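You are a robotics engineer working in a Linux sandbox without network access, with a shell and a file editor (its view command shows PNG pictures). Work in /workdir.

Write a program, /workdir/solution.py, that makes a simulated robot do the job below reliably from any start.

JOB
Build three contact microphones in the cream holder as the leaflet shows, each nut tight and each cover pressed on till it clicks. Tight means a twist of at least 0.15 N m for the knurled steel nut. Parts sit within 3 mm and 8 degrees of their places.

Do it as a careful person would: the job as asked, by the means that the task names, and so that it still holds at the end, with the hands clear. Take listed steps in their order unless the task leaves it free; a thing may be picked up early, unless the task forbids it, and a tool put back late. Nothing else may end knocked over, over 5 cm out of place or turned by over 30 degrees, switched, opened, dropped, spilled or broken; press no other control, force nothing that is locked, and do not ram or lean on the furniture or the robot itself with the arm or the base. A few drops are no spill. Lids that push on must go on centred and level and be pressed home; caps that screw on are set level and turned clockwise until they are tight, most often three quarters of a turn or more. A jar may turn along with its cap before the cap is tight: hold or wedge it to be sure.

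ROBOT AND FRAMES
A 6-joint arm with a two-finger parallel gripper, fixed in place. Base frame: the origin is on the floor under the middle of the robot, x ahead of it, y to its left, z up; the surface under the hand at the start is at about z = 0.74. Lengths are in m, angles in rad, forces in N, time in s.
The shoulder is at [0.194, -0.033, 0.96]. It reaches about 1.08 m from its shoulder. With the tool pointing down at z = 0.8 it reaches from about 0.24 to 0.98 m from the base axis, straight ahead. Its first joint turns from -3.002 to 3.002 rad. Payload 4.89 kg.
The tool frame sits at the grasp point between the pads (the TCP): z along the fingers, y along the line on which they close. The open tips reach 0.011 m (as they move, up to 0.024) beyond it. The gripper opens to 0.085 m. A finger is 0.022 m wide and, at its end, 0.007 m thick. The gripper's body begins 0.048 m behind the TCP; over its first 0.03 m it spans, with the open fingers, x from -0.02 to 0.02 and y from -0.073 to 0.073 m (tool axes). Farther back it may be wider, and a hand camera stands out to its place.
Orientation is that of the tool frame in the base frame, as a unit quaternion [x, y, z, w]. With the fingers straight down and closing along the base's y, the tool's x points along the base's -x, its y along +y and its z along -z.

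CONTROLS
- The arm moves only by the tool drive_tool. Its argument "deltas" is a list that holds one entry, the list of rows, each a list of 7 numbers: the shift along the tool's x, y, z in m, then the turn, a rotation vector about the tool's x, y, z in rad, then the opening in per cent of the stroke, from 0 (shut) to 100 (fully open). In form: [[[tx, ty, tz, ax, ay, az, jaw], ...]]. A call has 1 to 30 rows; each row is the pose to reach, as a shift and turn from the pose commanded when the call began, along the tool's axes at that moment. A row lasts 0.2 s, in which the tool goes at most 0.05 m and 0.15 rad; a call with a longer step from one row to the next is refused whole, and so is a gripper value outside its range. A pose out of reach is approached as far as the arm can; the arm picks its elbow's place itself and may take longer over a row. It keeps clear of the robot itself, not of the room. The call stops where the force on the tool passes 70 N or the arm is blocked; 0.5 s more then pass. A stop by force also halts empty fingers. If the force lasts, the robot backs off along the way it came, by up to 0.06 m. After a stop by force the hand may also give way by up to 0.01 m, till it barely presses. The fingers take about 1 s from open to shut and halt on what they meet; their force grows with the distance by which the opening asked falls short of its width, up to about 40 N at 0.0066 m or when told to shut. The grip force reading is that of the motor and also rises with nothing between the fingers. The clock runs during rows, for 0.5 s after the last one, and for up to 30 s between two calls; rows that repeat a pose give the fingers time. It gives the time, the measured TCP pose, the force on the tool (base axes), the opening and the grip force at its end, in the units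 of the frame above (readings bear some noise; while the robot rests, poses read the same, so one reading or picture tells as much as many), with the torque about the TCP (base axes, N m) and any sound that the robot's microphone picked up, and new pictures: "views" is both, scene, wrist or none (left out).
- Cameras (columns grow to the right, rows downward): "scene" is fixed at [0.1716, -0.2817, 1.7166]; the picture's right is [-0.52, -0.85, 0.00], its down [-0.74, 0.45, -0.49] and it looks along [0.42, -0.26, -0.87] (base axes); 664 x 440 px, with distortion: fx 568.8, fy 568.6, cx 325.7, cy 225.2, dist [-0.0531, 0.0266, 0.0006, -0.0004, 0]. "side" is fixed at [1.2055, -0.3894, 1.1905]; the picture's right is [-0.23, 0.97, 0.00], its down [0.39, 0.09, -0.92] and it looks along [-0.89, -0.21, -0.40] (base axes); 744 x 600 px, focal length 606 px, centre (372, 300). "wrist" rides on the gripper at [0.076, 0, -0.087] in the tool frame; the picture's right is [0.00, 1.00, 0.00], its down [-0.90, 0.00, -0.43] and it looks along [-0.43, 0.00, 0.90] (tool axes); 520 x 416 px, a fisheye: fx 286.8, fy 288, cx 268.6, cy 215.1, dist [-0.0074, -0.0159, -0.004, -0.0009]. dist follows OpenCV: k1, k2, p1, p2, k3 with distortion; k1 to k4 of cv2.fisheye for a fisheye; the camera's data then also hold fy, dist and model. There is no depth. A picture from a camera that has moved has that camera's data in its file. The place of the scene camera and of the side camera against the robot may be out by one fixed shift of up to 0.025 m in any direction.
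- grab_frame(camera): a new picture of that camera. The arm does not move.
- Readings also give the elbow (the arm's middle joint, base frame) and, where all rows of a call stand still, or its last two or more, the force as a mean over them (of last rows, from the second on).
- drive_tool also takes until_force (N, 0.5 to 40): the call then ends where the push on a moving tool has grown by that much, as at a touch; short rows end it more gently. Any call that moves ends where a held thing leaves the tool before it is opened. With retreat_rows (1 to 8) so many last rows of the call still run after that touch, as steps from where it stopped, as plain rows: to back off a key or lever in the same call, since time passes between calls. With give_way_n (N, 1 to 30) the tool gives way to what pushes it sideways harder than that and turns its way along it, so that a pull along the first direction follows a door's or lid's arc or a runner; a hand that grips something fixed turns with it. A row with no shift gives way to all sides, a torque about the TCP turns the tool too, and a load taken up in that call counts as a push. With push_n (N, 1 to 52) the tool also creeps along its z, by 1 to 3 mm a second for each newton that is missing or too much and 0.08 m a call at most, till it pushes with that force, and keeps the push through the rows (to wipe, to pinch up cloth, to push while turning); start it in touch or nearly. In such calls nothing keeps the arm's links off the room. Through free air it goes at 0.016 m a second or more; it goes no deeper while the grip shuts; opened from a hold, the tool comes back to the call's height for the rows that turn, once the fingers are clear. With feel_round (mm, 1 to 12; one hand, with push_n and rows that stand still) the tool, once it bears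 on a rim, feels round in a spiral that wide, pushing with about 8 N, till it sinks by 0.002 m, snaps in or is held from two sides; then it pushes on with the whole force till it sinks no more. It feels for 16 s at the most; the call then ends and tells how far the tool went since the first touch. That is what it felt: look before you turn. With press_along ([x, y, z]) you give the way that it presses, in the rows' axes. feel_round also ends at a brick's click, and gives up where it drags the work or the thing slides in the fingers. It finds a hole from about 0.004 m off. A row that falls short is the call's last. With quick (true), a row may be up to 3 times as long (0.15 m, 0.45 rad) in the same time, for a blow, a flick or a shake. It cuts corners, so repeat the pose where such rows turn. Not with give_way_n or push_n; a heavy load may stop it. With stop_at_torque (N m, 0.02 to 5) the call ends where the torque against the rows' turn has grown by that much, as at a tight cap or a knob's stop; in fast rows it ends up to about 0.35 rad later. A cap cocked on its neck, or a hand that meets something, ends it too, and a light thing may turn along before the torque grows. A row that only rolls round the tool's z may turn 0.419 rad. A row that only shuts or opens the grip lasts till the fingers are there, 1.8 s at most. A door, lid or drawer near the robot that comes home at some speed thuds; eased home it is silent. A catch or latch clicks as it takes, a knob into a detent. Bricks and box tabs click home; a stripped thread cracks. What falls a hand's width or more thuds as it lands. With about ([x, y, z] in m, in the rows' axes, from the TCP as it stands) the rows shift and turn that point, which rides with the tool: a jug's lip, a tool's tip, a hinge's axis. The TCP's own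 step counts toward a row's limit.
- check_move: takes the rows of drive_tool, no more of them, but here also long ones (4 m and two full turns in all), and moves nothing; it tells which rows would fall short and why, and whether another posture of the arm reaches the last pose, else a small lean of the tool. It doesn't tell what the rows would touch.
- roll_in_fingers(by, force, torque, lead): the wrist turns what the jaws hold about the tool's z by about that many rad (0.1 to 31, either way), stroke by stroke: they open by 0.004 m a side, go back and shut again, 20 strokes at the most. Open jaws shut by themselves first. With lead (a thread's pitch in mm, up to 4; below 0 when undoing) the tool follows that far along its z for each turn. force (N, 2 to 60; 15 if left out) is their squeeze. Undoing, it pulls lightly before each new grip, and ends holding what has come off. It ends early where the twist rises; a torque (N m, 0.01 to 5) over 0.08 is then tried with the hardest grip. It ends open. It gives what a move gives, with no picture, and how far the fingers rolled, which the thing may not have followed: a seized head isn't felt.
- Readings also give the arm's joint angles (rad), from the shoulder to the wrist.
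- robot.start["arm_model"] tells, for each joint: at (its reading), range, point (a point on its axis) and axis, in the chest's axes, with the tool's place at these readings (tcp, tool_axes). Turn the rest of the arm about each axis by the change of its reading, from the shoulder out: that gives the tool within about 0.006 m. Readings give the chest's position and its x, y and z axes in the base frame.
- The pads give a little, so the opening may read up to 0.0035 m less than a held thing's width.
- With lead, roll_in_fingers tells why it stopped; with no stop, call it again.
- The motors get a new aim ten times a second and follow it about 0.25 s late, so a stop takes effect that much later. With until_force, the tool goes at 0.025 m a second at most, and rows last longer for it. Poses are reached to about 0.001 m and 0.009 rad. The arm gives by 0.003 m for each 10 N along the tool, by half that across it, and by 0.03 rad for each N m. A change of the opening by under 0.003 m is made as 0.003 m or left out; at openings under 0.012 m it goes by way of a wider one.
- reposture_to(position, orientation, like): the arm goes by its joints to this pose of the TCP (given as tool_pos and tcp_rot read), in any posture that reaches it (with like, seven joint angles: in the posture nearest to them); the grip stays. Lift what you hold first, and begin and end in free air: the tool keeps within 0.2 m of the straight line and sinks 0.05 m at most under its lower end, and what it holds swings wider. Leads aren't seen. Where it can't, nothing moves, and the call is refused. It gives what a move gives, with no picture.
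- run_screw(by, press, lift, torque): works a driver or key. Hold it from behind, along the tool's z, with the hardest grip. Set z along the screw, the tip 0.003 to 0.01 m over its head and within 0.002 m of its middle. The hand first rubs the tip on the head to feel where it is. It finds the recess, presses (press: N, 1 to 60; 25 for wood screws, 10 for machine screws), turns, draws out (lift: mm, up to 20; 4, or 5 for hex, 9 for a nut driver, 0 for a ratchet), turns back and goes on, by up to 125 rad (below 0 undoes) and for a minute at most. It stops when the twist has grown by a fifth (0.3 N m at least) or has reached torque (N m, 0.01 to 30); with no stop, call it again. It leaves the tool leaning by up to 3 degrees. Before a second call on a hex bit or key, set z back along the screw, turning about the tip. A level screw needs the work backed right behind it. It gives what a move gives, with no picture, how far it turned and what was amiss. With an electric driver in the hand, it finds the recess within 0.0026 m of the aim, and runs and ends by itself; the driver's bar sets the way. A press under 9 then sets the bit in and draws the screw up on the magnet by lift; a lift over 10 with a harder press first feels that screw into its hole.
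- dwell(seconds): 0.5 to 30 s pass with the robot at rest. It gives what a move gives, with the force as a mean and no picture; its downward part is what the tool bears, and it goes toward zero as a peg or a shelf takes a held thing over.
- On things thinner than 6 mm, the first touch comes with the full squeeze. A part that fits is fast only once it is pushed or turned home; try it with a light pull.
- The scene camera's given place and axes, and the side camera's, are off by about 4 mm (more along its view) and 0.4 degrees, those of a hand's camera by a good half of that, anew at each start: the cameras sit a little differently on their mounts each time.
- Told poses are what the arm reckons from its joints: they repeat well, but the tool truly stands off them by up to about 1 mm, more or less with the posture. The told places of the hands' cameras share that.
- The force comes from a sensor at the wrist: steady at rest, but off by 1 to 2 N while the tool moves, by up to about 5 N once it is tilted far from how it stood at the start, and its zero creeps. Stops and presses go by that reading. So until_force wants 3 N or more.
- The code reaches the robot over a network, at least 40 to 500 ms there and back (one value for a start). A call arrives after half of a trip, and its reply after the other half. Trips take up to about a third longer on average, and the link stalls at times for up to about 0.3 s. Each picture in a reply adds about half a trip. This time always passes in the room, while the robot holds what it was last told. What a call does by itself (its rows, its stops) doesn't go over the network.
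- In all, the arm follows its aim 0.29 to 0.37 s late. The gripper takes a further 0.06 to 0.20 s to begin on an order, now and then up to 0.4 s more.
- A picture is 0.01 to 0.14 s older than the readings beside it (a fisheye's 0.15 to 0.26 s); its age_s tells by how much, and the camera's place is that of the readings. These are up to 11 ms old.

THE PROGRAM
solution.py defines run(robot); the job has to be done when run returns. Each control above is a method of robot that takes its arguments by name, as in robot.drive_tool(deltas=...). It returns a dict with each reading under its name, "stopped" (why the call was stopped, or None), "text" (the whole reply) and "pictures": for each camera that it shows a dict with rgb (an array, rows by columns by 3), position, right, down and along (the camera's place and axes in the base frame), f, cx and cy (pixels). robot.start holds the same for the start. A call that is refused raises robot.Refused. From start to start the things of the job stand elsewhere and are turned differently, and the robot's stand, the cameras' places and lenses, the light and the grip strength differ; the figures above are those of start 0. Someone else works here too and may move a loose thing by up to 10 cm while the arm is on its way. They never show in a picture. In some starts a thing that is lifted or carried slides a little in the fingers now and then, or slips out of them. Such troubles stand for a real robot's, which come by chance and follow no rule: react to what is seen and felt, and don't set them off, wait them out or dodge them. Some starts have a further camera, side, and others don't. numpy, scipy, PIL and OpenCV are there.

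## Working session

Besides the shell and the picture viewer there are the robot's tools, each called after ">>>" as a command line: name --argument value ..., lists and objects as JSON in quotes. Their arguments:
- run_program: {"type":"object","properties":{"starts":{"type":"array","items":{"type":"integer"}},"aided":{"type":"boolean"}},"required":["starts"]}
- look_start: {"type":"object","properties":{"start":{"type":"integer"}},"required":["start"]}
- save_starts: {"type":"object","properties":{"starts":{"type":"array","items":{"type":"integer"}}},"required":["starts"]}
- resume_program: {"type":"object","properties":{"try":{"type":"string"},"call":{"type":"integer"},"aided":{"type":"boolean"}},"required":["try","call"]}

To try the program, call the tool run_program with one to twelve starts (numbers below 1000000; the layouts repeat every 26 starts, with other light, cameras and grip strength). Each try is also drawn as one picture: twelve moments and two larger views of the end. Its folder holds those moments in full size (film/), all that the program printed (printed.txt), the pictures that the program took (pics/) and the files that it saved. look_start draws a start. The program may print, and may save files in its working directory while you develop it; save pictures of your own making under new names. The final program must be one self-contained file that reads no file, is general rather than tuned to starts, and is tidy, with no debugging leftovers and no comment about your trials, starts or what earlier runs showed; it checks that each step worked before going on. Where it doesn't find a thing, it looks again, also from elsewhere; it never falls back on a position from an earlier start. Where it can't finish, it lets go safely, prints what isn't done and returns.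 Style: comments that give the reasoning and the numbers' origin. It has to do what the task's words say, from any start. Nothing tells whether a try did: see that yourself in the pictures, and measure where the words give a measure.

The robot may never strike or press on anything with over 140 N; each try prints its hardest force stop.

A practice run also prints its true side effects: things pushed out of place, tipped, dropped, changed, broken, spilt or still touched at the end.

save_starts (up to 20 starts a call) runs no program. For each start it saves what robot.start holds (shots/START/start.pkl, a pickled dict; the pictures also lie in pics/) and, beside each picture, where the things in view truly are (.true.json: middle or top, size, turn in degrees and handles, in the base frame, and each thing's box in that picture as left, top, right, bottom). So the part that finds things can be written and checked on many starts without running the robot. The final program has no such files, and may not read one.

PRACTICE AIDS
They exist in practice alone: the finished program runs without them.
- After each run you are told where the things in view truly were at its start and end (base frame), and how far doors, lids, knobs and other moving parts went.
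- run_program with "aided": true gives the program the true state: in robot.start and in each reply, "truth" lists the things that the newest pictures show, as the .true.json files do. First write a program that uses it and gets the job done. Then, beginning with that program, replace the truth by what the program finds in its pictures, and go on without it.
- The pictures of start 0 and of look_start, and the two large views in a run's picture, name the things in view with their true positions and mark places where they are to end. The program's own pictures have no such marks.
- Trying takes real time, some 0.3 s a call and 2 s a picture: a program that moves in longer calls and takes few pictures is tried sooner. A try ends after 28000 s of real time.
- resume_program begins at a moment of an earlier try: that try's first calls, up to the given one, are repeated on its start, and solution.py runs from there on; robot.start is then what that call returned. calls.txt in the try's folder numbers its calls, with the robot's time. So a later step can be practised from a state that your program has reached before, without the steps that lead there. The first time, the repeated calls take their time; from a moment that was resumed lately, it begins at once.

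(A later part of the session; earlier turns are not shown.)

```bash
cd /workdir && cat src/10_head.py src/20_arm.py src/30_picture.py
```

```text
"""Build three contact microphones in the cream holder.

The leaflet's steps: a foot into each pocket, a piezo washer on each stud, the weights (black at
the blue label, purple at the yellow, brass at the red), a nut on each stud, and the covers by
the colours of the labels.

The holder is the calibration target for the hand camera. Every part is then found by fitting
its edges in that camera's pictures, looked at again before it is gripped and while it is held,
set down by touch, and checked in a last picture. Lengths are in m, angles in rad.
"""
from collections import namedtuple
from functools import lru_cache

import cv2
import numpy as np
from scipy.optimize import least_squares
from scipy.spatial.transform import Rotation

MM = 1e-3
DEG = np.pi / 180
UP = np.array([0.0, 0.0, 1.0])
TABLE_Z = 0.74                   # as the job tells it; a touch gives the exact height

# The holder, in its own frame: origin on the table under the middle pocket, x from the blue
# pocket to the red one, y towards the labels. Measured by triangulation with the hand camera.
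PITCH = 72 * MM
PLATE = (107.4 * MM, -31.5 * MM, 46.0 * MM)      # half length, back edge, front edge
LABEL = (14 * MM, 30.8 * MM, 42.8 * MM)          # the same for a label
PLATE_TOP = 10 * MM                              # also the floor of the pockets
LABEL_TOP = 10.4 * MM
RIM_TOP = 16 * MM
POCKETS = ("blue", "yellow", "red")

# The parts, measured the same way. A foot is a hexagon, a round boss on it, and the stud.
HEX_FLAT, HEX_TOP = 16 * MM, 16 * MM             # middle to flat, height
HEX_CORNER = HEX_FLAT / np.cos(30 * DEG)
BOSS_RADIUS, BOSS_TOP = 13 * MM, 22 * MM
STUD_RADIUS, STUD_TOP = 2.5 * MM, 48 * MM
HOLE_RADIUS = 3.05 * MM                          # on top; a ring's hole widens towards its underside
THREAD = 1 * MM                                  # the stud's pitch
NUT_REST = 46 * MM                               # a nut comes to rest on the thread at this height

# The job asks for 0.15 N m. The rest covers the sensor's scatter (0.02) and what side forces add.
TIGHT = 0.25

# middle: the height of the middle of the part's body, a foot's stud not counted.
# seat: the height of the part's underside over the pocket's floor once it is home.
# hold: the height of the fingertips over that underside. They clear the table under a ring by
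# 1.5 mm and the pocket's rim round a foot by 2 mm, and leave a cover's mouth free.
# top, side: the colours of the part, typical of the hand camera.
Kind = namedtuple("Kind", "shape radius height middle seat hold top side")
KINDS = {name: Kind(shape, *np.multiply(sizes, MM), top, side) for name, shape, sizes, top, side in (
    ("foot", "foot", (16.0, 48, 11, 0, 8), (155, 158, 158), (45, 70, 58)),
    ("piezo washer", "ring", (11.2, 8, 4, 22, 1.5), (225, 158, 170), (87, 63, 63)),
    ("black weight", "ring", (11.2, 10, 5, 30, 1.5), (42, 46, 48), (7, 17, 12)),
    ("purple weight", "ring", (11.2, 10, 5, 30, 1.5), (118, 85, 192), (36, 30, 70)),
    ("brass weight", "ring", (11.2, 10, 5, 30, 1.5), (178, 145, 62), (61, 65, 16)),
    ("nut", "ring", (12.05, 9, 4.5, 40, 1.5), (155, 158, 158), (45, 70, 58)),
    ("blue cover", "cover", (16.3, 38, 19, 16, 12), (78, 124, 220), (34, 74, 130)),
    ("yellow cover", "cover", (16.3, 38, 19, 16, 12), (235, 213, 75), (150, 134, 27)),
    ("red cover", "cover", (16.3, 38, 19, 16, 12), (212, 75, 70), (133, 47, 36)),
)}

# The leaflet's steps 2 to 6, each for the blue, the yellow and the red pocket.
STEPS = (
    ("foot",) * 3,
    ("piezo washer",) * 3,
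    ("black weight", "purple weight", "brass weight"),
    ("nut",) * 3,
    ("blue cover", "yellow cover", "red cover"),
)


class Trouble(Exception):
    """A step did not work, and trying it again has not helped."""


class Slipped(Exception):
    """The held part has left the fingers."""


def turn(axis, angle):
    return Rotation.from_rotvec(np.multiply(axis, angle)).as_matrix()


def wrap(angle, period=2 * np.pi):
    return (angle + period / 2) % period - period / 2


def unit(v):
    return v / np.maximum(np.linalg.norm(v, axis=-1, keepdims=True), 1e-12)


# ------------------------------------------------------------------------------------ the arm

STROKE = 85 * MM
CAMERA_AT = np.array([76 * MM, 0.0, -87 * MM])   # in the tool frame, as the job tells it


class Pose(namedtuple("Pose", "at yaw lean")):
    """A pose of the tool whose fingers close along a level line.

    yaw is the bearing of the camera's side of the hand; lean tips the wrist towards that side.
    A part that is set down with the lean that it was taken with stays upright.
    """

    @property
    def axes(self):
        return turn(UP, self.yaw) @ turn((0, 1, 0), self.lean) @ np.diag([1.0, -1.0, -1.0])

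    def moved(self, by):
        return self._replace(at=self.at + by)


def fingertip(opening):
    """How far the tips stand beyond the TCP: 11 mm open, 24 mm shut, on an arc of 57 mm."""
    return np.sqrt(0.0572 ** 2 - (opening / 2 - 0.0055) ** 2) - 0.0328


def hand_boxes(opening):
    """Boxes (low corner, high corner) in the tool frame that enclose fingers, body and camera."""
    gap, tip = opening / 2, fingertip(opening)
    boxes = [((-40 * MM, -45 * MM, -150 * MM), (40 * MM, 45 * MM, -62 * MM)),
             ((-20 * MM, -70 * MM, -90 * MM), (20 * MM, 70 * MM, -45 * MM)),
             ((55 * MM, -22 * MM, -125 * MM), (108 * MM, 22 * MM, -77 * MM))]
    # A finger thickens from its pad to its knuckle: half width, thickness, span above the tip.
    for half, thick, low, high in np.array([(11, 8, 0, 15), (11, 17, 15, 38), (20, 32, 38, 70)]) * MM:
        boxes.append(((-half, gap, tip - high), (half, gap + thick, tip - low)))
        boxes.append(((-half, -gap - thick, tip - high), (half, -gap, tip - low)))
    return np.array(boxes)


class Reach:
    """Closed-form kinematics of the arm, with the lengths taken from the robot's own model."""

    MIN_BEND = 0.28      # an elbow straighter than this moves too coarsely for fine work
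    MAX_ROLL = 2.95      # the last joint ends at 3.054
    MIN_WRIST = 0.13     # the wrist is 0.06 in radius and has to pass over the tallest parts

    def __init__(self, start):
        model = start["arm_model"]
        point = np.array(model["point"]) + start["chest position"]
        across, along = np.array(model["axis"][1]), np.array(model["axis"][6])
        tcp = np.array(model["tcp"]) + start["chest position"]

        def span(a, b, *axes):
            v = b - a
            return np.linalg.norm(v - sum(axis * (v @ axis) for axis in axes))

        self.shoulder = point[0]
        self.offset = (point[6] - point[0]) @ across
        self.upper = span(point[1], point[3], across)
        self.fore = span(point[3], point[4], across)
        self.wrist = span(point[4], point[6], across, along)
        self.tool = (tcp - point[5]) @ along

    def joints(self, pose):
        """The bearing of the arm's plane, the elbow's bend (0 if the pose is too far off), the
        last joint's angle, and the height of the forearm's end."""
        axes = pose.axes
        centre = pose.at - self.tool * axes[:, 2] - self.shoulder
        radius = max(np.hypot(*centre[:2]), self.offset)
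        bearing = np.arctan2(centre[1], centre[0]) - np.arcsin(self.offset / radius)
        across = np.array([-np.sin(bearing), np.cos(bearing), 0.0])
        out = unit(np.cross(axes[:, 2], across))
        end = centre - self.wrist * out - self.offset * across
        bend = (end @ end - self.upper ** 2 - self.fore ** 2) / (2 * self.upper * self.fore)
        roll = np.arctan2(out @ axes[:, 1], -out @ axes[:, 0])
        return bearing, np.arccos(np.clip(bend, -1, 1)), roll, self.shoulder[2] + end[2]

    def allows(self, pose, min_bend=MIN_BEND):
        _, bend, roll, height = self.joints(pose)
        return bend >= min_bend and abs(roll) <= self.MAX_ROLL and height >= TABLE_Z + self.MIN_WRIST

    def unwound(self, pose):
        """The same pose, with the yaw counted so that blending two yaws keeps off the joint's end."""
        bearing, _, roll, _ = self.joints(pose)
        near = bearing + np.pi - roll
        return pose._replace(yaw=near + wrap(pose.yaw - near))


class Arm:
    """Drives the tool through Poses.

    Rows count from the commanded pose, which the robot does not tell and from which the measured
    one scatters. So the commanded pose, the aim, is reckoned here and checked in free air.
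    """

    SCATTER = np.diag([0.4 * MM] * 3 + [0.004] * 3) ** 2

    def __init__(self, robot):
        self.robot = robot
        self.reach = Reach(robot.start)
        self.reading = robot.start
        self.opening = STROKE
        self.clicks = 0                      # how many have been heard
        self.aim_at, self.aim_axes = self.at, self.axes
        self.doubt = self.SCATTER.copy()     # covariance of the aim's error: shift, then turn

    @property
    def at(self):
        return np.array(self.reading["tool_pos"])

    @property
    def axes(self):
        return Rotation.from_quat(self.reading["tcp_rot"]).as_matrix()

    @property
    def width(self):
        return self.reading["grip_width"]

    @property
    def pose(self):
        """The commanded pose."""
        x, y, z = self.aim_axes.T
        yaw = np.arctan2(y[0], -y[1])
        return self.reach.unwound(Pose(self.aim_at, yaw, np.arctan2(-x[2], -z[2])))

    def path(self, poses, step):
        """Poses one row apart that lead from the commanded pose through the given ones."""
        path, last = [], self.pose
        for pose in map(self.reach.unwound, poses):
            swing = np.hypot(pose.yaw - last.yaw, pose.lean - last.lean)
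            # A row may turn 0.15 rad, or 0.419 if it is a pure roll.
            shift = np.linalg.norm(pose.at - last.at)
            rolls = max(abs(pose.lean), abs(last.lean)) < 1e-6 and shift < 2 * MM
            count = max(1, int(np.ceil(max(shift / step, swing / (0.4 if rolls else 0.135)))))
            path += [Pose(*(a + (b - a) * (k + 1) / count for a, b in zip(last, pose)))
                     for k in range(count)]
            last = pose
        return path

    def drive(self, path, views="none", **options):
        """One call of drive_tool. Returns why it was stopped, or None."""
        rows, spin = [], np.zeros(3)
        for pose in path:
            vector = Rotation.from_matrix(self.aim_axes.T @ pose.axes).as_rotvec()
            # Past half a turn the vector flips; keep it going the same way round.
            spin = min(vector, vector - 2 * np.pi * unit(vector), key=lambda v: np.linalg.norm(v - spin))
            shift = self.aim_axes.T @ (pose.at - self.aim_at)
            rows.append([*map(float, shift), *map(float, spin), 100 * self.opening / STROKE])
        self.reading = self.robot.drive_tool(deltas=[rows], views=views, **options)
        stopped = self.reading["stopped"]
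        self.clicks += "snap" in str(self.reading.get("heard"))
        before, way = self.aim_at, unit(path[-1].at - self.aim_at)
        if not stopped:
            self.aim_at, self.aim_axes = path[-1].at, path[-1].axes
        elif "row's line" in stopped:
            self.aim_at = before + way * ((self.at - before) @ way)
            self.doubt[:3, :3] += np.outer(way, way) * (0.5 * MM) ** 2
        else:
            self.aim_at, self.aim_axes, self.doubt = self.at, self.axes, 100 * self.SCATTER
        # An error in the aim's turn grows into one of place along the way.
        growth = np.eye(6)
        growth[:3, 3:] = np.cross(self.aim_at - before, np.eye(3))
        self.doubt = growth @ self.doubt @ growth.T
        return stopped

    def check_aim(self):
        """With nothing touching the hand, draw the aim towards the measured pose: a Kalman step."""
        error = np.r_[self.at - self.aim_at, Rotation.from_matrix(self.axes @ self.aim_axes.T).as_rotvec()]
        self.doubt += 0.01 * self.SCATTER
        gain = self.doubt @ np.linalg.inv(self.doubt + self.SCATTER)
        shift, spin = np.split(gain @ error, 2)
        self.aim_at, self.aim_axes = self.aim_at + shift, turn(spin, 1) @ self.aim_axes
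        self.doubt -= gain @ self.doubt

    def follow(self, path, views="none", **options):
        """A path of any length, in calls of few enough rows. Returns why it stopped, or None."""
        while path:
            part, path = path[:22], path[22:]
            stopped = self.drive(part, "none" if path else views, **options)
            if stopped:
                return stopped
        return None

    def move(self, *poses, step=45 * MM, rest=0, **options):
        """Go through the poses and stand still for rest rows. Returns why it stopped, or None."""
        path = self.path(poses, step)
        return self.follow(path + path[-1:] * rest, **options)

    def grip(self, opening, **options):
        self.opening = float(np.clip(opening, 0, STROKE))
        self.drive([self.pose], **options)


# ------------------------------------------------------------------------------------ pictures

class Picture:
    """A picture with its lens, and the camera's place in the base frame.

    mount is the hand camera's error on its mount (shift and rotation vector, in its own axes);
    opening is that of the fingers, which hide a part of the hand camera's view.
    """

    def __init__(self, data, mount=np.zeros(6), opening=None):
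        self.lens = data
        self.rgb = np.asarray(data["rgb"], np.float32)
        left, _, right = np.linalg.svd(np.array([data["right"], data["down"], data["along"]]).T)
        self.told_at, self.told_axes = np.array(data["position"], float), left @ right
        self.remount(mount)
        self.clear = np.ones(self.rgb.shape[:2], np.uint8)
        if opening is not None:
            self.mask_hand(opening)
        self.clear = cv2.erode(self.clear, np.ones((5, 5), np.uint8), borderValue=0) > 0
        # Where the picture shows bare mat, green or blue, nothing stands in the line of sight.
        red, green, _ = cv2.split(cv2.blur(log_colour(self.rgb), (3, 3)))
        self.mat = cv2.erode(np.uint8(self.clear & (green - red > 0.2)), np.ones((5, 5), np.uint8)) > 0

    def remount(self, mount):
        self.at = self.told_at + self.told_axes @ mount[:3]
        self.axes = self.told_axes @ Rotation.from_rotvec(mount[3:]).as_matrix()

    @property
    def tool(self):
        """The tool's place and axes, from the camera's told ones, which have more digits."""
        pitch = 25.5 * DEG       # the camera looks this much towards the fingers
        mounted = np.array([[0, -np.cos(pitch), -np.sin(pitch)], [1, 0, 0], [0, -np.sin(pitch), np.cos(pitch)]])
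        axes = self.told_axes @ mounted.T
        return self.told_at - axes @ CAMERA_AT, axes

    def mask_hand(self, opening):
        at, axes = self.tool
        rows, columns = np.indices(self.clear.shape)
        # The image circle ends a little beyond one focal length from the centre.
        self.clear[np.hypot(columns - self.lens["cx"], rows - self.lens["cy"]) > self.lens["f"]] = 0
        boxes = hand_boxes(opening)
        for low, high in np.delete(boxes, (0, 2), axis=0):
            grid = np.stack(np.meshgrid(*np.linspace(low, high, 4).T), -1).reshape(-1, 3)
            hull = cv2.convexHull(self.project(at + grid @ axes.T).astype(np.int32))
            cv2.fillConvexPoly(self.clear, hull, 0)

    def project(self, points):
        x, y, z = np.moveaxis((points - self.at) @ self.axes, -1, 0)
        lens = self.lens
        if lens.get("model") == "fisheye":
            r = np.maximum(np.hypot(x, y), 1e-9)
            # Far outside the view the lens polynomial folds back, so the angle is capped.
            angle = np.minimum(np.arctan2(r, z), 1.3)
            scale = angle * np.polyval([*lens["dist"][::-1], 1], angle ** 2) / r
            u, v = x * scale, y * scale
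        else:
            u, v = x / np.maximum(z, 1e-3), y / np.maximum(z, 1e-3)
            k1, k2, p1, p2, k3 = lens.get("dist", np.zeros(5))
            r2 = np.minimum(u * u + v * v, 1.0)
            scale = np.polyval([k3, k2, k1, 1], r2)
            u, v = (u * scale + 2 * p1 * u * v + p2 * (r2 + 2 * u * u),
                    v * scale + 2 * p2 * u * v + p1 * (r2 + 2 * v * v))
        return np.stack([lens["f"] * u + lens["cx"], lens.get("fy", lens["f"]) * v + lens["cy"]], -1)

    def colours(self, pixels, image=None):
        """The picture (or an image of its size) at pixels of any shape."""
        image = self.rgb if image is None else image
        flat = np.clip(pixels, -9, 9999).astype(np.float32).reshape(pixels.shape[0], -1, 2)
        found = cv2.remap(image, flat, None, cv2.INTER_LINEAR, borderMode=cv2.BORDER_REPLICATE)
        return found.reshape(pixels.shape[:-1] + image.shape[2:])

    def shows(self, pixels, mask=None):
        """Which pixels lie in the picture and clear of the hand (or in the given mask)."""
        mask = self.clear if mask is None else mask
        column, row = np.moveaxis(np.rint(np.clip(pixels, -9, 9999)).astype(int), -1, 0)
        height, width = mask.shape
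        inside = (column >= 0) & (column < width) & (row >= 0) & (row < height)
        return inside & mask[np.clip(row, 0, height - 1), np.clip(column, 0, width - 1)]


def bare(points, pictures):
    """Which of the points some picture shows the bare mat through: nothing stands there."""
    return np.any([picture.shows(picture.project(points), picture.mat) for picture in pictures], 0)


def level_grid(centre, half_x, half_y, step, yaw=0.0):
    """Points of a level rectangle round centre, as rows (along y) by columns (along x)."""
    x, y = np.meshgrid(np.arange(-half_x, half_x, step), np.arange(-half_y, half_y, step))
    return centre + np.stack([x, y, np.zeros_like(x)], -1) @ turn(UP, yaw).T


def log_colour(rgb):
    """Logarithms turn light level and colour cast into offsets; the 12 quiets the noise in the dark."""
    return np.log(np.asarray(rgb, np.float32) + 12)


def find_edges(picture, points, tangents, reach):
    """For model edge points, the strongest step in colour within reach pixels across each.

    Returns the pixels of the steps, the unit normals in the picture, and the steps' heights
    (0 where there is no step or the hand hides the point).
    """
    pixels = picture.project(points)
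    along = unit(picture.project(points + 0.1 * MM * tangents) - pixels)
    normals = along[:, ::-1] * (1, -1)
    offsets = np.arange(-reach - 1, reach + 1.01, 0.25)
    samples = (pixels[:, None, None] + normals[:, None, None] * offsets[:, None, None]
               + along[:, None, None] * np.array([-1.0, 0.0, 1.0])[:, None])
    profile = picture.colours(samples).mean(2)
    # The difference over 1.5 pixels, about the width of a sharp edge.
    steps = np.linalg.norm(profile[:, 6:] - profile[:, :-6], axis=2)
    index, best = np.arange(len(points)), steps[:, 1:-1].argmax(1) + 1
    before, peak, after = (steps[index, best + k] for k in (-1, 0, 1))
    offset = offsets[3:-3][best] + 0.125 * (before - after) / np.minimum(before - 2 * peak + after, -1e-3)
    seen = (peak >= before) & (peak >= after) & picture.shows(pixels)
    # Steps count against the local brightness, so that shaded edges weigh like lit ones.
    height = peak / (profile[index, best + 3].mean(1) + 40)
    return pixels + normals * np.clip(offset, -reach, reach)[:, None], normals, height * seen


EDGE = 0.09      # the least relative step that stands out from the cameras' grain
```

```bash
cd /workdir && cat src/40_holder.py src/50_parts.py src/60_plan.py
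```

```text
# ------------------------------------------------------------------------------------ the holder

class Holder(namedtuple("Holder", "at yaw")):
    def place(self, local):
        return self.at + np.asarray(local) @ turn(UP, self.yaw).T

    def local(self, points):
        return (points - self.at) @ turn(UP, self.yaw)

    def pocket(self, index):
        """The middle of a pocket's floor."""
        return self.place(((index - 1) * PITCH, 0, PLATE_TOP))


HOLDER_SURE = 0.6     # the holder matches its pattern by 0.6 to 0.95, other things by 0.4 at most


def spot_holder(picture, centre, half):
    """Search a square of the table for the holder's pattern, in every turn. Good to a few mm."""
    step = 3 * MM
    x, y, _ = np.moveaxis(level_grid(np.zeros(3), 120 * MM, 57 * MM, step), -1, 0)
    pattern = np.full(x.shape + (3,), (70, 120, 90))                                # the mat
    pattern[(abs(x) < PLATE[0]) & (y > PLATE[1]) & (y < PLATE[2])] = (190, 180, 155)
    for k, colour in enumerate(((45, 90, 200), (230, 190, 30), (205, 45, 45))):
        pattern[(abs(x - (k - 1) * PITCH) < LABEL[0]) & (y > LABEL[1]) & (y < LABEL[2])] = colour

    def features(rgb):
        # Hue counts double: it is the three labels that tell the holder from other pale things.
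        log = log_colour(rgb)
        return cv2.GaussianBlur(2 * log - 1.5 * log.mean(2, keepdims=True), (0, 0), 1.0)

    pattern = features(pattern)
    pixels = picture.project(level_grid(centre + LABEL_TOP * UP, half, half, step))
    table = features(picture.colours(pixels) * picture.shows(pixels)[..., None])
    size, best = table.shape[0], (0.0, None)
    for yaw in np.arange(0, 360, 5):
        spin = cv2.getRotationMatrix2D((size / 2, size / 2), float(yaw), 1)
        match = cv2.matchTemplate(cv2.warpAffine(table, spin, (size, size)), pattern, cv2.TM_CCOEFF_NORMED)
        _, score, _, corner = cv2.minMaxLoc(match)
        if score > best[0]:
            shift = (np.add(corner, np.divide(pattern.shape[1::-1], 2)) - size / 2) * step
            best = score, Holder(centre + turn(UP, yaw * DEG) @ (*shift, 0), wrap(yaw * DEG))
    return best


def holder_edges(holder):
    """Points and tangents on the outlines of the plate's top and of the labels."""
    points, tangents = [], []
    outlines = [(0.0, PLATE, PLATE_TOP, 18)] + [(k * PITCH, LABEL, LABEL_TOP, 6) for k in (-1, 0, 1)]
    for x, (half, back, front), z, count in outlines:
        corners = np.array([(x - half, back, z), (x + half, back, z), (x + half, front, z), (x - half, front, z)])
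        for a, b in zip(corners, np.roll(corners, -1, 0)):
            points += [a + (b - a) * s for s in np.linspace(0.12, 0.88, count)]
            tangents += [unit(b - a)] * count
    return holder.place(points), np.array(tangents) @ turn(UP, holder.yaw).T


def calibrate(pictures, holder, mount, floor=None):
    """Fit the holder's place and the hand camera's mount to pictures from several poses.

    The camera's height on the hand and the table's height look alike in the pictures; floor,
    the pocket's floor as found by touch, parts them. Returns also the share of edges that fit.
    """
    x = np.r_[holder.at, holder.yaw, mount]
    for reach in (5, 3, 2, 1.5):
        for picture in pictures:
            picture.remount(x[4:])
        found = [find_edges(picture, *holder_edges(Holder(x[:3], x[3])), reach) for picture in pictures]

        def misfit(x):
            points, _ = holder_edges(Holder(x[:3], x[3]))
            terms = []
            for picture, (pixels, normals, height) in zip(pictures, found):
                picture.remount(x[4:])
                terms.append(((picture.project(points) - pixels) * normals).sum(1)[height > 2 * EDGE])
            # The job puts the mount's error at some 2.5 mm and 0.25 degrees.
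            terms += [0.3 * x[4:7] / (2.5 * MM), 0.3 * x[7:] / (0.25 * DEG)]
            terms.append([0.0 if floor is None else (x[2] + PLATE_TOP - floor) / (0.01 * MM)])
            return np.concatenate(terms)

        if floor is not None:
            lift = floor - PLATE_TOP - x[2]
            x[2] += lift
            x[4:7] += pictures[0].told_axes.T @ (lift * UP)
        x = least_squares(misfit, x, loss="soft_l1", f_scale=0.3, x_scale=MM).x
    error = abs(misfit(x))
    return Holder(x[:3], x[3]), x[4:], (error < 0.7).sum() / (len(pictures) * len(found[0][0]))


# ------------------------------------------------------------------------------------ the parts

class Part(namedtuple("Part", "name at yaw score lying", defaults=(0.0, 0.0, False))):
    """at is the place on which the part stands or lies, straight under its middle. yaw is the
    bearing of a foot's flat or, if the part is lying, of its top end. score is the share of its
    edges that the pictures confirm."""

    @property
    def kind(self):
        return KINDS[self.name]

    @property
    def middle(self):
        return self.at + (self.kind.radius if self.lying else self.kind.middle) * UP


def listed(part, parts):
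    """Whether one of the parts stands in this part's place."""
    return any(np.linalg.norm(part.at - other.at) < 8 * MM for other in parts)


def circle(radius, z, count):
    """Points, tangents and outward normals of a level circle."""
    angle = np.arange(count) * 2 * np.pi / count
    out = np.stack([np.cos(angle), np.sin(angle), 0 * angle], 1)
    return out * radius + z * UP, np.cross(UP, out), out


def hexagon(flat):
    """The same for a hexagon at height 0, without its corners."""
    _, tangents, out = (np.repeat(a, 5, 0) for a in circle(1, 0, 6))
    along = np.tile(np.linspace(-0.4, 0.4, 5), 6)[:, None]
    return (out + tangents * along) * flat, tangents, out


def part_edges(part, picture, seated=False):
    """Points (counted from part.at) and tangents of the edges that the picture can show."""
    kind = part.kind
    axes = turn(UP, part.yaw) @ turn((0, 1, 0), 90 * DEG * part.lying)
    underside = part.middle - kind.middle * axes[:, 2]
    eye = (picture.at - underside) @ axes        # from here on in the part's own frame
    distance = np.linalg.norm(eye)

    def rims(outline, low, high):
        """The edges round the end of a prism that is nearer to the eye, and round the other."""
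        points, tangents, out = outline
        near, far = (high, low) if 2 * eye[2] > low + high else (low, high)
        end_seen = abs(eye[2] - (low + high) / 2) > (high - low) / 2 + 0.1 * distance
        # A side counts where it is seen 4 pixels tall, so that its two edges are told apart.
        side = ((eye - points) * out).sum(1) * (high - low) * picture.lens["f"] / distance ** 2 > 4
        return [(points[seen] + z * UP, tangents[seen]) for z, seen in ((near, side | end_seen), (far, side))]

    def flanks(radius, low, high):
        """The two outlines of a cylinder, where it is seen from the side."""
        if np.hypot(*eye[:2]) < 2 * radius + 0.2 * abs(eye[2]):
            return []
        side = unit(np.cross(UP, eye)) * radius
        points = [sign * side + z * UP for sign in (-1, 1) for z in np.linspace(low, high, 6)[1:-1]]
        return [(np.array(points), np.tile(UP, (8, 1)))]

    if kind.shape == "foot":
        (points, tangents), bottom = rims(hexagon(HEX_FLAT), 0, HEX_TOP)
        edges = rims(circle(BOSS_RADIUS, 0, 24), HEX_TOP, BOSS_TOP)[:1] + flanks(STUD_RADIUS, BOSS_TOP, STUD_TOP)
        if part.lying:
            edges += [(points, tangents), bottom] + flanks(HEX_CORNER, 0, HEX_TOP)
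        else:
            # The boss hides the hexagon's far edges, and a pocket's rim its lower ones.
            behind = points + (eye - points) * (BOSS_TOP - HEX_TOP) / (eye[2] - HEX_TOP)
            seen = np.hypot(*behind.T[:2]) > BOSS_RADIUS + 1.5 * MM
            edges += [(points[seen], tangents[seen])] + ([] if seated else [bottom])
    else:
        edges = rims(circle(kind.radius, 0, 32), 0, kind.height)
        if kind.shape == "ring" and not part.lying:
            edges.append(circle(HOLE_RADIUS, kind.height, 12)[:2])
        else:
            edges += flanks(kind.radius, 0, kind.height)
    points, tangents = (np.concatenate(column) @ axes.T for column in zip(*edges))
    return points + underside - part.at, tangents


def fit_part(part, pictures, seated=False):
    """Shift and turn a part till its edges lie on those in the pictures."""
    turns = part.lying or part.kind.shape == "foot"
    for reach in (3, 2, 1.5):       # pixels
        rows, errors, shown = [], [], 0
        for picture in pictures:
            points, tangents = part_edges(part, picture, seated)
            pixels, normals, height = find_edges(picture, part.at + points, tangents, reach)
            now = picture.project(part.at + points)
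            shown += picture.shows(now).sum()
            # How the edges move in the picture for 1 mm along x, along y, and round the upright.
            spin = np.cross(UP, points) / part.kind.radius * turns
            slopes = [((picture.project(part.at + points + way * MM) - now) * normals).sum(1)
                      for way in (np.eye(3)[0], np.eye(3)[1], spin)]
            rows.append(np.transpose(slopes)[height > EDGE])
            errors.append(((pixels - now) * normals).sum(1)[height > EDGE])
        rows, errors, move = np.concatenate(rows), np.concatenate(errors), np.zeros(3)
        for _ in range(6):      # reweighted, so that shadows and reflections drop out
            weight = 1 / (1 + ((errors - rows @ move) / (0.3 * reach)) ** 2)
            move = np.linalg.solve(rows.T * weight @ rows + 0.05 * np.eye(3), rows.T * weight @ errors)
        part = part._replace(at=part.at + move * (MM, MM, 0), yaw=part.yaw + move[2] * MM / part.kind.radius,
                             score=(abs(errors - rows @ move) < 0.8).sum() / max(shown, 25))
    return part


def best_fit(guesses, pictures, seated=False):
    return max((fit_part(guess, pictures, seated) for guess in guesses), key=lambda part: part.score)


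def clear_views(part, pictures):
    """Those pictures in which nothing hides the part: it fits nearly as well as in the best."""
    scores = [fit_part(part, [picture]).score for picture in pictures]
    return [picture for picture, score in zip(pictures, scores) if score >= 0.6 * max(scores)]


def roundness(pictures, grid, radius):
    """For each point of a level grid, how well a circle round it runs along edges: 1 at best."""
    step = np.linalg.norm(grid[0, 1] - grid[0, 0])
    size = int(radius / step) + 3
    z = np.add.outer(1j * np.arange(-size, size + 1), np.arange(-size, size + 1))
    band = np.exp(-((abs(z) * step - radius) / (0.7 * MM)) ** 2)
    # With doubled angles, a step from dark to light counts like one from light to dark.
    kernel = band / band.sum() * np.exp(2j * np.angle(z))
    total, views = 0.0, 0.0
    for picture in pictures:
        pixels = picture.project(grid)
        shown = picture.shows(pixels).astype(np.float32)
        flat = cv2.GaussianBlur(log_colour(picture.colours(pixels)), (0, 0), 0.8)
        slope = cv2.Sobel(flat, -1, 1, 0) + 1j * cv2.Sobel(flat, -1, 0, 1)
        field = (slope ** 2).sum(2) / ((abs(slope) ** 2).sum(2) + 0.5) * shown
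        total += cv2.filter2D(field.real, -1, kernel.real) + cv2.filter2D(field.imag, -1, kernel.imag)
        views += cv2.filter2D(shown, -1, abs(kernel))
    return total / np.maximum(views, 1.0)


def name_by_colour(part, pictures):
    """The kind of this shape whose colours are nearest to the part's."""
    kind, tops, sides = part.kind, [], []
    rim, _, out = circle(kind.radius, kind.height / 2, 32)
    for picture in pictures:
        eye = picture.at - part.at
        tops.append(np.median(picture.colours(picture.project(part.at + circle(7 * MM, kind.height, 16)[0])), 0))
        tall = ((eye - rim) * out).sum(1) / (eye @ eye) * kind.height * picture.lens["f"] > 3
        sides += list(picture.colours(picture.project(part.at + rim))[tall])

    def gap(seen, typical):
        step = log_colour(seen) - log_colour(typical)
        return np.sum((step - 0.7 * step.mean()) ** 2)       # the hue says more than the brightness

    # Tops mirror the lamps and often burn out to white: the darkest view is the truest. Sides
    # never do, so they count threefold.
    top = min(tops, key=np.sum)
    return min((name for name, other in KINDS.items() if other.shape == kind.shape), key=lambda name: (
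        gap(top, KINDS[name].top) + (3 * gap(np.median(sides, 0), KINDS[name].side) if sides else 0)))


SURE = 0.58      # a part matches some 0.7 to 0.95 of its edges, other round things under 0.5


def find_parts(pictures, centre, half_x, half_y, yaw=0.0):
    """All upright parts on a rectangle of the table, the clearest first."""
    found = []
    # For each shape: the circle by which it is spotted (radius, height), and the models to fit.
    for radius, z, models in (
            (16.8 * MM, HEX_TOP, [("foot", angle * DEG) for angle in (0, 15, 30, 45)]),
            (11.5 * MM, 9 * MM, [(name, 0.0) for name in ("piezo washer", "brass weight", "nut")]),
            (16.3 * MM, 38 * MM, [("red cover", 0.0)])):
        grid = level_grid(centre + z * UP, half_x, half_y, 1.2 * MM, yaw)
        score = roundness(pictures, grid, radius)
        for top in grid[(score == cv2.dilate(score, np.ones((13, 13)))) & (score > 0.3)]:
            views = [picture for picture in pictures if picture.shows(picture.project(top))]
            if not views:
                continue
            part = best_fit((Part(name, top - z * UP, angle) for name, angle in models), views)
            if part.score > SURE - 0.1:
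                views = clear_views(part, views)
                found.append(fit_part(part._replace(name=name_by_colour(part, views)), views))
    found = sorted((part for part in found if part.score > SURE), key=lambda part: -part.score)
    return [part for k, part in enumerate(found)
            if all(np.linalg.norm(part.at - other.at) > 18 * MM for other in found[:k])]


def find_lying(name, pictures, known, centre, half_x, half_y, yaw):
    """The likeliest places of a part that lies on its side, each with the bearing of its top."""
    kind, step = KINDS[name], 2 * MM
    grid = level_grid(centre + kind.radius * UP, half_x, half_y, step, yaw)
    covered = np.float32(~bare(grid, pictures))
    patch = level_grid(np.zeros(3), 50 * MM, 50 * MM + step, step, yaw)
    headings, scores = np.arange(0, 360, 15) * DEG, []
    for heading in headings:
        # The part's section hides the mat, and a band round it does not.
        along, across, _ = np.moveaxis(patch @ turn(UP, heading), -1, 0)
        radius = np.where((kind.shape == "foot") & (along > kind.middle), STUD_RADIUS, kind.radius)
        inside = np.uint8((abs(across) <= radius) & (along >= -kind.middle) & (along <= kind.height - kind.middle))
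        band = cv2.dilate(inside, np.ones((11, 11))) - cv2.dilate(inside, np.ones((5, 5)))
        scores.append(cv2.filter2D(covered, -1, inside / inside.sum() - band / band.sum()))
    score, heading = np.max(scores, 0), headings[np.argmax(scores, 0)]
    peaks = (score == cv2.dilate(score, np.ones((11, 11)))) & (score > 0.3)
    found = []
    for middle, bearing in zip(grid[peaks], heading[peaks]):
        views = [picture for picture in pictures if picture.shows(picture.project(middle))]
        if views and all(np.hypot(*(middle - part.at)[:2]) > part.kind.radius + 2 * MM for part in known):
            found.append(best_fit((Part(name, middle - kind.radius * UP + shift, bearing + swing * DEG, lying=True)
                                   for shift in circle(2.5 * MM, 0, 4)[0] for swing in (-12, 0, 12)), views))
    return sorted(found, key=lambda part: -part.score)


# Upside down, a ring's hole looks 0.3 to 0.5 mm wider; two looks at one side differ by under 0.1.
WIDER = 0.15 * MM


def hole_radius(part, picture):
    """The radius at which a ring's top is half way from the dark of its hole to its own colour."""
    radii = np.arange(0, 6.5, 0.1) * MM
    points = part.at + part.kind.height * UP + radii[:, None, None] * circle(1, 0, 48)[2]
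    # Blur mixes the light itself, before the camera's gamma; the darkest channel burns out last.
    light = ((picture.colours(picture.project(points)) / 255) ** 2.2).mean(1)
    light = light[:, light[-1].argmin()]
    dark, top = light[:20].min(), light[-10:].mean()
    return radii[15] + 0.1 * MM * np.clip(4.5 - 8 * (light[15:] - dark) / max(top - dark, 1e-4), 0, 1).sum()


# ------------------------------------------------------------------------------------ planning

PAD = 11 * MM            # half the width of a finger
PLAY = 14 * MM           # the fingers open this much wider than the part
CARRY = 85 * MM          # over the table; a finished microphone stands 64 mm tall
SQUEEZE = 2.5 * MM       # asked to shut this far under the part's width, they press with some 20 N
CARRY = 85 * MM          # over the table; a finished microphone stands 64 mm tall
LEANS = (-50 * DEG, 35 * DEG)     # at these the gripper's body or the camera is 25 mm over the table
FIT_LEAN = 25 * DEG               # the steepest lean with which a part is fitted


def grasp_pose(part, yaw, lean):
    """The pose in which the pads lie on a part."""
    kind = part.kind
    pose, tip = Pose(part.at, yaw, lean), fingertip(2 * kind.radius)
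    if part.lying:
        # The tips reach 3.5 mm past the middle: leaning, they then just clear the table under a ring.
        return pose._replace(at=part.middle - pose.axes @ (0, 0, tip - 3.5 * MM))
    # A leaning pad stands on one corner. That corner is brought so near to the part's axis that
    # the pad's edge has risen by only 2 mm where it meets the part.
    side = -1.0 if lean < 0 else 1.0
    out = min(PAD * np.cos(lean), 2 * MM / max(abs(np.tan(lean)), 1e-6))
    return pose.moved(turn(UP, yaw) @ (side * out, 0, kind.hold) - pose.axes @ (side * PAD, 0, tip))


def view_pose(target, height, yaw, lean, angle=18 * DEG):
    """The pose, with the fingertips at that height over target, in which the camera sees target
    at that angle from the tool's z. Beyond some 28 degrees fingers and held parts would hide it."""
    axes = Pose(target, yaw, lean).axes
    sight = axes @ (-np.sin(angle), 0, np.cos(angle))
    distance = (height + (axes @ (CAMERA_AT - fingertip(0) * UP))[2]) / -sight[2]
    return Pose(target - distance * sight - axes @ CAMERA_AT, yaw, lean)


@lru_cache
def hand_points(opening):
    """Points all over the hand in the tool frame, 10 mm apart at most."""
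    return np.concatenate([
        np.stack(np.meshgrid(*(np.linspace(a, b, int((b - a) / (10 * MM)) + 2) for a, b in zip(*box))), -1).reshape(-1, 3)
        for box in hand_boxes(opening)])


def clearance(points, parts, holder=None):
    """The least distance from the points to the parts and the holder, taken as columns on the
    table. A hand that is clear of them is so on its straight way up as well."""
    columns = []
    for part in parts:
        x, y, z = part.at
        if part.kind.shape == "foot":
            # The stud is taken 7 mm thick, so that it cannot pass between the points.
            columns += [(x, y, HEX_CORNER, z + BOSS_TOP), (x, y, 7 * MM, z + STUD_TOP)]
        else:
            columns.append((x, y, part.kind.radius, z + part.kind.height))
    least = np.inf
    for x, y, radius, top in columns:
        beside = np.hypot(points[:, 0] - x, points[:, 1] - y) - radius
        least = min(least, np.maximum(beside, points[:, 2] - top).min())
    if holder:
        x, y, z = holder.local(points).T
        # The tabs for its screws stand 19 mm out from the plate's ends.
        least = min(least, np.max([abs(x) - PLATE[0] - 19 * MM, PLATE[1] - y, y - PLATE[2], z - RIM_TOP], 0).min())
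    return least
```

```bash
cd /workdir && sed -n 1,330p src/70_job.py
```

```text
# ------------------------------------------------------------------------------------ the job

class Job:
    """What is known of the bench, and the steps that are worked on it."""

    def __init__(self, robot):
        self.robot = robot
        self.arm = Arm(robot)
        self.reach = self.arm.reach
        self.holder = None
        self.mount = np.zeros(6)
        self.overview = None          # the fixed camera's picture
        self.views = []               # the hand camera's pictures of the whole mat
        self.loose = []               # the parts that lie on the mat
        self.stacks = [[], [], []]    # those that are fitted, for each pocket
        self.held = None              # the part in the hand, as it was before it was taken
        self.grasp = np.zeros(3)      # where its middle is in the tool frame
        self.hole = np.inf            # how wide the hole of the last ring looked before it was taken

    # ---- moving and looking

    @property
    def front(self):
        """The bearing of the holder's open side, away from the leaflet."""
        return self.holder.yaw + 90 * DEG

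    def move(self, *poses, **options):
        """A move through free air."""
        stopped = self.arm.move(*poses, **options)
        if stopped and "left the tool" in stopped:
            raise Slipped
        if stopped:
            raise Trouble(f"the arm was stopped on its way ({stopped})")
        self.arm.check_aim()

    def raised(self, pose):
        """The pose, lifted if need be till the fingers and what they hold are at carrying height."""
        low = pose.at[2] - fingertip(0) * np.cos(pose.lean) - PAD * abs(np.sin(pose.lean))
        if self.held:
            low = min(low, (pose.at + pose.axes @ self.grasp)[2] - self.held.kind.middle)
        return pose.moved(max(self.holder.at[2] + CARRY - low, 0) * UP)

    def travel(self, *poses, **options):
        """Straight up to carrying height, across, and straight down to the first of the poses."""
        here, there = self.raised(self.arm.pose), self.raised(self.reach.unwound(poses[0]))
        way = [here, there]
        # Turning or leaning near the end of its reach, the hand passes by a point nearer to the robot.
        if not all(self.reach.allows(pose, 0.1) for pose in self.arm.path(way, 20 * MM)):
            middle = Pose(*((a + b) / 2 for a, b in zip(here, there)))
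            way.insert(1, self.raised(middle.moved(0.1 * unit((self.reach.shoulder - middle.at) * (1, 1, 0)))))
        # Standing still for a row at the corners keeps the lagging arm from cutting them.
        self.move(here, *way, there, *poses, **options)

    def picture(self):
        """The hand camera's picture from the last call."""
        return Picture(self.arm.reading["pictures"]["wrist"], self.mount, self.arm.width)

    def picture_from(self, pose):
        # Two rows of rest let the arm come to a stand before the picture is taken.
        self.travel(pose, rest=2, views="wrist")
        return self.picture()

    def look(self, target, height, yaw, lean=0.0, angle=18 * DEG):
        """A picture of target, with the yaw and lean as near to the given ones as the reach allows."""
        choices = [(yaw + swing, tip) for swing in np.arange(-180, 180, 15) * DEG
                   for tip in np.append(np.arange(-45, 26, 3) * DEG, lean)]
        for swing, tip in sorted(choices, key=lambda c: abs(c[0] - yaw) + abs(c[1] - lean)):
            pose = self.raised(view_pose(target, height, swing, tip, angle))
            if self.reach.allows(pose):
                return self.picture_from(pose)
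        raise Trouble("a place on the bench is out of reach")

    # ---- getting to know the bench

    def find_holder(self):
        """Spot the holder with the fixed cameras; if the arm hides it, turn the arm aside."""
        table = self.reach.shoulder * (1, 1, 0) + TABLE_Z * UP
        pictures = dict(self.robot.start["pictures"])
        start = self.arm.pose
        for swing in (0, 35, -35, 70, -70):
            if swing:
                at = self.reach.shoulder + turn(UP, swing * DEG) @ (start.at - self.reach.shoulder)
                self.move(Pose(at, start.yaw + swing * DEG, start.lean), rest=2, views="both")
                pictures = self.arm.reading["pictures"]
            for name in ("scene", "side", "wrist"):
                if name in pictures:
                    picture = Picture(pictures[name])
                    score, holder = spot_holder(picture, table, 1.15)
                    if score > HOLDER_SURE:
                        self.holder, self.overview = holder, picture
                        return
        raise Trouble("the holder was not found")

    def photograph_mat(self):
        """Six overlapping pictures, from about 0.29 m, of the mat beside and before the holder."""
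        spots = [(-0.17, 0.21), (0, 0.21), (0.17, 0.21), (0.17, 0.04), (0, 0.04), (-0.17, 0.04)]
        self.arm.opening = STROKE
        self.views = [self.look(self.holder.place((x, y, 0)), 0.175, self.front, angle=10 * DEG) for x, y in spots]

    @property
    def bench(self):
        """The rectangle in which parts are looked for: middle, half sizes and turn. They are laid
        out within 0.24 m of the holder and may be moved by 0.1 m; beyond that is the next bench."""
        return self.holder.place((0, 0.11, 0)), 0.36, 0.28, self.holder.yaw

    def list_parts(self):
        self.loose = [part for part in find_parts(self.views, *self.bench) if not self.in_holder(part.at)]
        print("parts", len(self.loose), [(p.name, p.at[:2].round(3).tolist(), round(float(p.score), 2)) for p in self.loose if p.score < .7]) #dbg

    def in_holder(self, at):
        x, y, _ = self.holder.local(at)
        return abs(x) < PLATE[0] and PLATE[1] < y < PLATE[2]

    def survey(self):
        self.photograph_mat()
        self.list_parts()

    def prepare(self):
        """Find the holder, calibrate the hand camera on it, and list the parts."""
        self.find_holder()
        rough = self.holder
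        self.photograph_mat()
        score, self.holder = spot_holder(self.views[4], rough.at, 0.2)
        if score < HOLDER_SURE:
            raise Trouble("the hand camera does not see the holder")
        # Views from all round tell the camera's shift on the hand from the holder's place.
        toward = np.arctan2(*(self.reach.shoulder - self.holder.at)[1::-1])
        pictures = self.views[3:] + [self.look(self.holder.pocket(1), CARRY, toward + swing * DEG, angle=10 * DEG)
                                     for swing in (65, 0, -65, -165)]
        self.holder, self.mount, _ = calibrate(pictures, self.holder, self.mount, TABLE_Z + PLATE_TOP)
        self.holder, self.mount, share = calibrate(pictures, self.holder, self.mount, self.feel_floor())
        print("holder", self.holder, self.mount, share) #dbg
        if share < 0.5:
            raise Trouble("the holder's edges do not fit its model")
        for picture in self.views:
            picture.remount(self.mount)
        self.overview.at = self.overview.at + self.holder.at - rough.at
        self.list_parts()

    def feel_floor(self):
        """The height of the nearest pocket's floor, by a touch with the shut fingers."""
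        floor = min(map(self.holder.pocket, range(3)), key=lambda at: np.linalg.norm(at - self.reach.shoulder))
        pose = Pose(floor + fingertip(0) * UP, self.front, 0.0)
        if not self.reach.allows(self.raised(pose)):
            return floor[2]
        self.arm.opening = 0
        self.travel(pose.moved(12 * MM * UP), rest=1)
        touched = self.arm.move(pose.moved(-10 * MM * UP), step=1.2 * MM, until_force=4)
        height = self.arm.at[2] - fingertip(0)
        self.move(self.raised(self.arm.pose))
        if not touched or abs(height - floor[2]) > 5 * MM:
            raise Trouble("the pocket's floor is not where the pictures show it")
        return height

    # ---- choosing how to hold

    def cost(self, part, pose, taking):
        """What speaks against taking or leaving a part in this pose, with 1 for as much as 5
        degrees of lean do; inf if the pose is out of reach or the hand would collide."""
        in_pocket = self.in_holder(part.at)
        needed = [pose, self.raised(pose).moved(part.kind.hold * UP)]
        if in_pocket and not taking:
            needed.append(self.pocket_view(part.at, pose.yaw, pose.lean))
        if not all(map(self.reach.allows, needed)):
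            return np.inf
        points = pose.at + hand_points(2 * part.kind.radius + PLAY) @ pose.axes.T
        gap = clearance(points, self.around(part), None if in_pocket else self.holder)
        if gap < 1.5 * MM:
            return np.inf
        # Things that are not modelled can only stand where no picture shows the mat. They are
        # all lower than 0.12 m but for the leaflet, which rises from 0.12 m behind the pockets.
        doubt = 1 - bare(points[points[:, 2] < self.holder.at[2] + 0.12], self.views + [self.overview]).mean()
        behind = -0.12 - self.holder.local(pose.at - self.reach.tool * pose.axes[:, 2])[1]
        return (0.5 * abs(wrap(pose.yaw - self.front)) + 0.4 * max(6 * MM - gap, 0) / MM
                + 6 * np.sqrt(doubt) + 0.2 * max(behind, 0) / MM)

    def best_pose(self, part, lean, taking, yaws=None):
        """The cost and the pose of the best way to take or to leave a part with this lean."""
        if part.kind.shape == "foot" and not part.lying:
            # A foot is held by two flats. If need be, the closing fingers turn it by 10 degrees.
            choices = [(0.3 * abs(skew), part.yaw + (angle + skew) * DEG, 0.0)
                       for skew in ((0, -10, 10) if taking else (0,)) for angle in range(30, 360, 60)]
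        else:
            # Upright pads may stand 4 mm off the middle, to take a part that lies against something.
            choices = [(0.8 * abs(shift), yaw, shift * MM) for shift in ((0, -4, 4) if taking and not lean else (0,))
                       for yaw in yaws or self.front + np.arange(0, 360, 15) * DEG]
        best = np.inf, None
        for price, yaw, shift in choices:
            if price < best[0]:
                pose = grasp_pose(part, yaw, lean).moved(turn(UP, yaw) @ (shift, 0, 0))
                best = min(best, (price + self.cost(part, pose, taking), pose), key=lambda choice: choice[0])
        return best

    def pocket_view(self, at, yaw, lean):
        """The pose that shows a pocket's stack beside what the hand holds."""
        return view_pose(at * (1, 1, 0) + (self.holder.at[2] + PLATE_TOP + BOSS_TOP) * UP, 65 * MM, yaw, lean)

    def around(self, part):
        """The other parts, fitted ones included."""
        return [other for other in sum(self.stacks, self.loose) if np.hypot(*(other.at - part.at)[:2]) > 10 * MM]

    def plan(self, part, goal=None):
        """Cost, pose to take the part and, if there is a goal, pose to leave it there."""
        best = np.inf, None, None
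        yaws = (part.yaw, part.yaw + np.pi) if part.lying else None
        for lean in sorted(np.linspace(*LEANS, 18).round(9), key=abs):
            price = abs(lean) / (5 * DEG)
            if price > best[0] or (goal and abs(lean) > FIT_LEAN + DEG):
                break
            taking, take = self.best_pose(part, lean, True, yaws)
            leaving, leave = self.best_pose(goal, lean, False) if goal and take else (0, None)
            if price + taking + leaving < best[0]:
                best = price + taking + leaving, take, leave
        return best

    def free_spot(self, name, leans):
        """A place on bare mat, away from the rest, and a yaw that leaves room for all the leans."""
        grid = level_grid(self.holder.place((0, 0.16, 0)), 0.19, 0.08, 30 * MM, self.holder.yaw).reshape(-1, 3)
        patch = level_grid(np.zeros(3), 30 * MM, 30 * MM, 10 * MM).reshape(-1, 3)
        others, choices = sum(self.stacks, self.loose), []
        for at in sorted(grid, key=lambda at: -clearance(at[None], others, self.holder)):
            if len(choices) < 100 and bare(at + patch, self.views).mean() > 0.95:
                spot = Part(name, at)
                for yaw in self.front + np.arange(0, 360, 30) * DEG:
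                    cost = sum(self.cost(spot, grasp_pose(spot, yaw, lean), False) for lean in leans)
                    choices += [(cost, at, yaw)] * int(cost < np.inf)
        if not choices:
            raise Trouble(f"there is no room to set the {name} down")
        return min(choices, key=lambda choice: choice[0])[1:]

    # ---- taking a part and laying it down

    def spare(self, name):
        """The loose parts of this name. Of more than are needed, the nearest are this bench's."""
        needed = sum(STEPS, ()).count(name) - [part.name for part in sum(self.stacks, [])].count(name)
        return sorted((part for part in self.loose if part.name == name),
                      key=lambda part: np.linalg.norm(part.at - self.holder.at))[:needed]

    def take(self, goal):
        """Take a part for goal. Returns the pose in which it can be left there, or None if it
        could only be reached with a steep lean and has to be taken afresh."""
        for _ in range(5):
            choices = self.spare(goal.name)
            plans = [(*self.plan(part, goal), part) for part in choices]
            if not any(take for _, take, _, _ in plans):
                plans = [(*self.plan(part), part) for part in choices]
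            cost, take, leave, part = min(plans, key=lambda plan: plan[0], default=(np.inf, None, None, None))
            print("plan", goal.name, round(cost, 1), take and (take.at.round(3), round(take.yaw / DEG), round(take.lean / DEG)), leave and round(leave.yaw / DEG)) #dbg
            if take and self.pick(part, take):
                return leave
            if choices:
                self.survey()
            else:
                self.recover(goal.name, np.inf)
        raise Trouble(f"no {goal.name} could be found and taken")

    def pick(self, part, plan):
        """Look at the part again and grip it. False if the bench has changed or the grip failed."""
        kind = part.kind
        self.arm.opening = 2 * kind.radius + PLAY
        picture = self.look(part.at, CARRY, plan.yaw, plan.lean)
        seen = fit_part(part, [picture])
        strangers = [other for other in find_parts([picture], part.at, 0.07, 0.07) if other.score > 0.7
                     and not self.in_holder(other.at) and not listed(other, self.loose + [part])]
        print(" look", round(seen.score, 2), ((seen.at - part.at) * 1e3).round(1), strangers) #dbg
        if seen.score < (0.35 if part.lying else 0.5):
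            return False
        if kind.shape == "ring" and not part.lying:
            self.hole = hole_radius(seen, picture)
        pose = Pose(seen.at + turn(UP, seen.yaw - part.yaw) @ (plan.at - part.at), plan.yaw + seen.yaw - part.yaw, plan.lean)
        # One picture does not tell a newcomer's kind for sure, so it is taken to be the tallest.
        if clearance(pose.at + hand_points(self.arm.opening) @ pose.axes.T,
                     [other._replace(name="foot") for other in strangers]) < 3 * MM:
            return False
        # The last 50 mm are those in which a finger could meet something.
        self.travel(pose.moved(50 * MM * UP))
        if self.arm.move(pose, step=5 * MM, rest=1, until_force=5) and self.arm.at[2] > pose.at[2] + 2 * MM:
            print(" blocked", self.arm.at - pose.at) #dbg
            return False
        self.arm.grip(2 * kind.radius - SQUEEZE, views="wrist")
        print(" grip", self.arm.width, self.arm.reading["grasp_force"], self.arm.reading["force"], round(self.hole * 1e3, 2)) #dbg
        if not self.grips(part):
            self.arm.grip(2 * kind.radius + PLAY)
            return False
        self.loose = [other for other in self.loose if other is not part]
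        # The fingers centre the part between them; the picture tells where it sits across the pads.
        self.held, self.grasp = seen, self.arm.axes.T @ (seen.middle - self.arm.at) * (1, 0, 1)
        if not part.lying:
            self.see_held(self.picture(), lifted=False)
        return True

    def grips(self, part):
        """The fingers press, and are as far apart as the part is wide (a lying foot, over its corners)."""
        extra = 2 * (HEX_CORNER - HEX_FLAT) * (part.lying and part.kind.shape == "foot")
        return self.arm.reading["grasp_force"] > 6 and -2 * MM < self.arm.width - 2 * part.kind.radius < 2 * MM + extra

    def see_held(self, picture, lifted=True, seated=False):
        """Correct grasp by the picture. False if the part is not seen upright between the fingers."""
        (at, axes), yaw = picture.tool, self.arm.pose.yaw
        outward = turn(UP, yaw)[:, 0]
        held = Part(self.held.name, at + axes @ self.grasp - self.held.kind.middle * UP, yaw + 90 * DEG)
        seen = best_fit((held._replace(at=held.at + shift * MM * outward) for shift in (0, -2, 2, 4)), [picture], seated)
        shift = seen.at - held.at
        # A part that has slid down in the fingers looks like one that is nearer to the camera's side.
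        if lifted and shift @ outward > 0.8 * MM:
            sight = seen.at + 2 * seen.kind.middle * UP - picture.at
            shift -= sight * (shift @ outward) / (sight @ outward)
        print(" held" if lifted else " gripped", round(seen.score, 2), (turn(UP, -yaw) @ shift * 1e3).round(2), round(wrap(seen.yaw - held.yaw, 60 * DEG) / DEG, 1)) #dbg
        if seen.score < 0.45 or np.hypot(*shift[:2]) > 2.5 * MM:
            return False
        self.grasp = self.grasp + axes.T @ shift
        return True

    def release(self):
        self.arm.grip(2 * self.held.kind.radius + PLAY)
        self.arm.check_aim()
        self.held = None

    def set_aside(self, tip=0.0):
        """Put the held part down on the mat, tipped by that angle. Returns the hand's yaw."""
        part, lean = self.held, self.arm.pose.lean
        if self.arm.reading["grasp_force"] < 6:
            raise Slipped
        at, yaw = self.free_spot(part.name, {lean + tip, lean, 0.0})
        pose = Pose(at, yaw, lean + tip)
        pose = pose.moved(-pose.axes @ self.grasp)
        print(" aside", at.round(3), round(yaw / DEG), round(pose.lean / DEG)) #dbg
        # From this height neither part nor pads touch the mat, however the part is tipped.
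        self.travel(pose.moved((np.hypot(part.kind.radius, part.kind.middle) + 8 * MM) * UP), rest=1)
        self.arm.move(pose, step=2 * MM, until_force=4)
```

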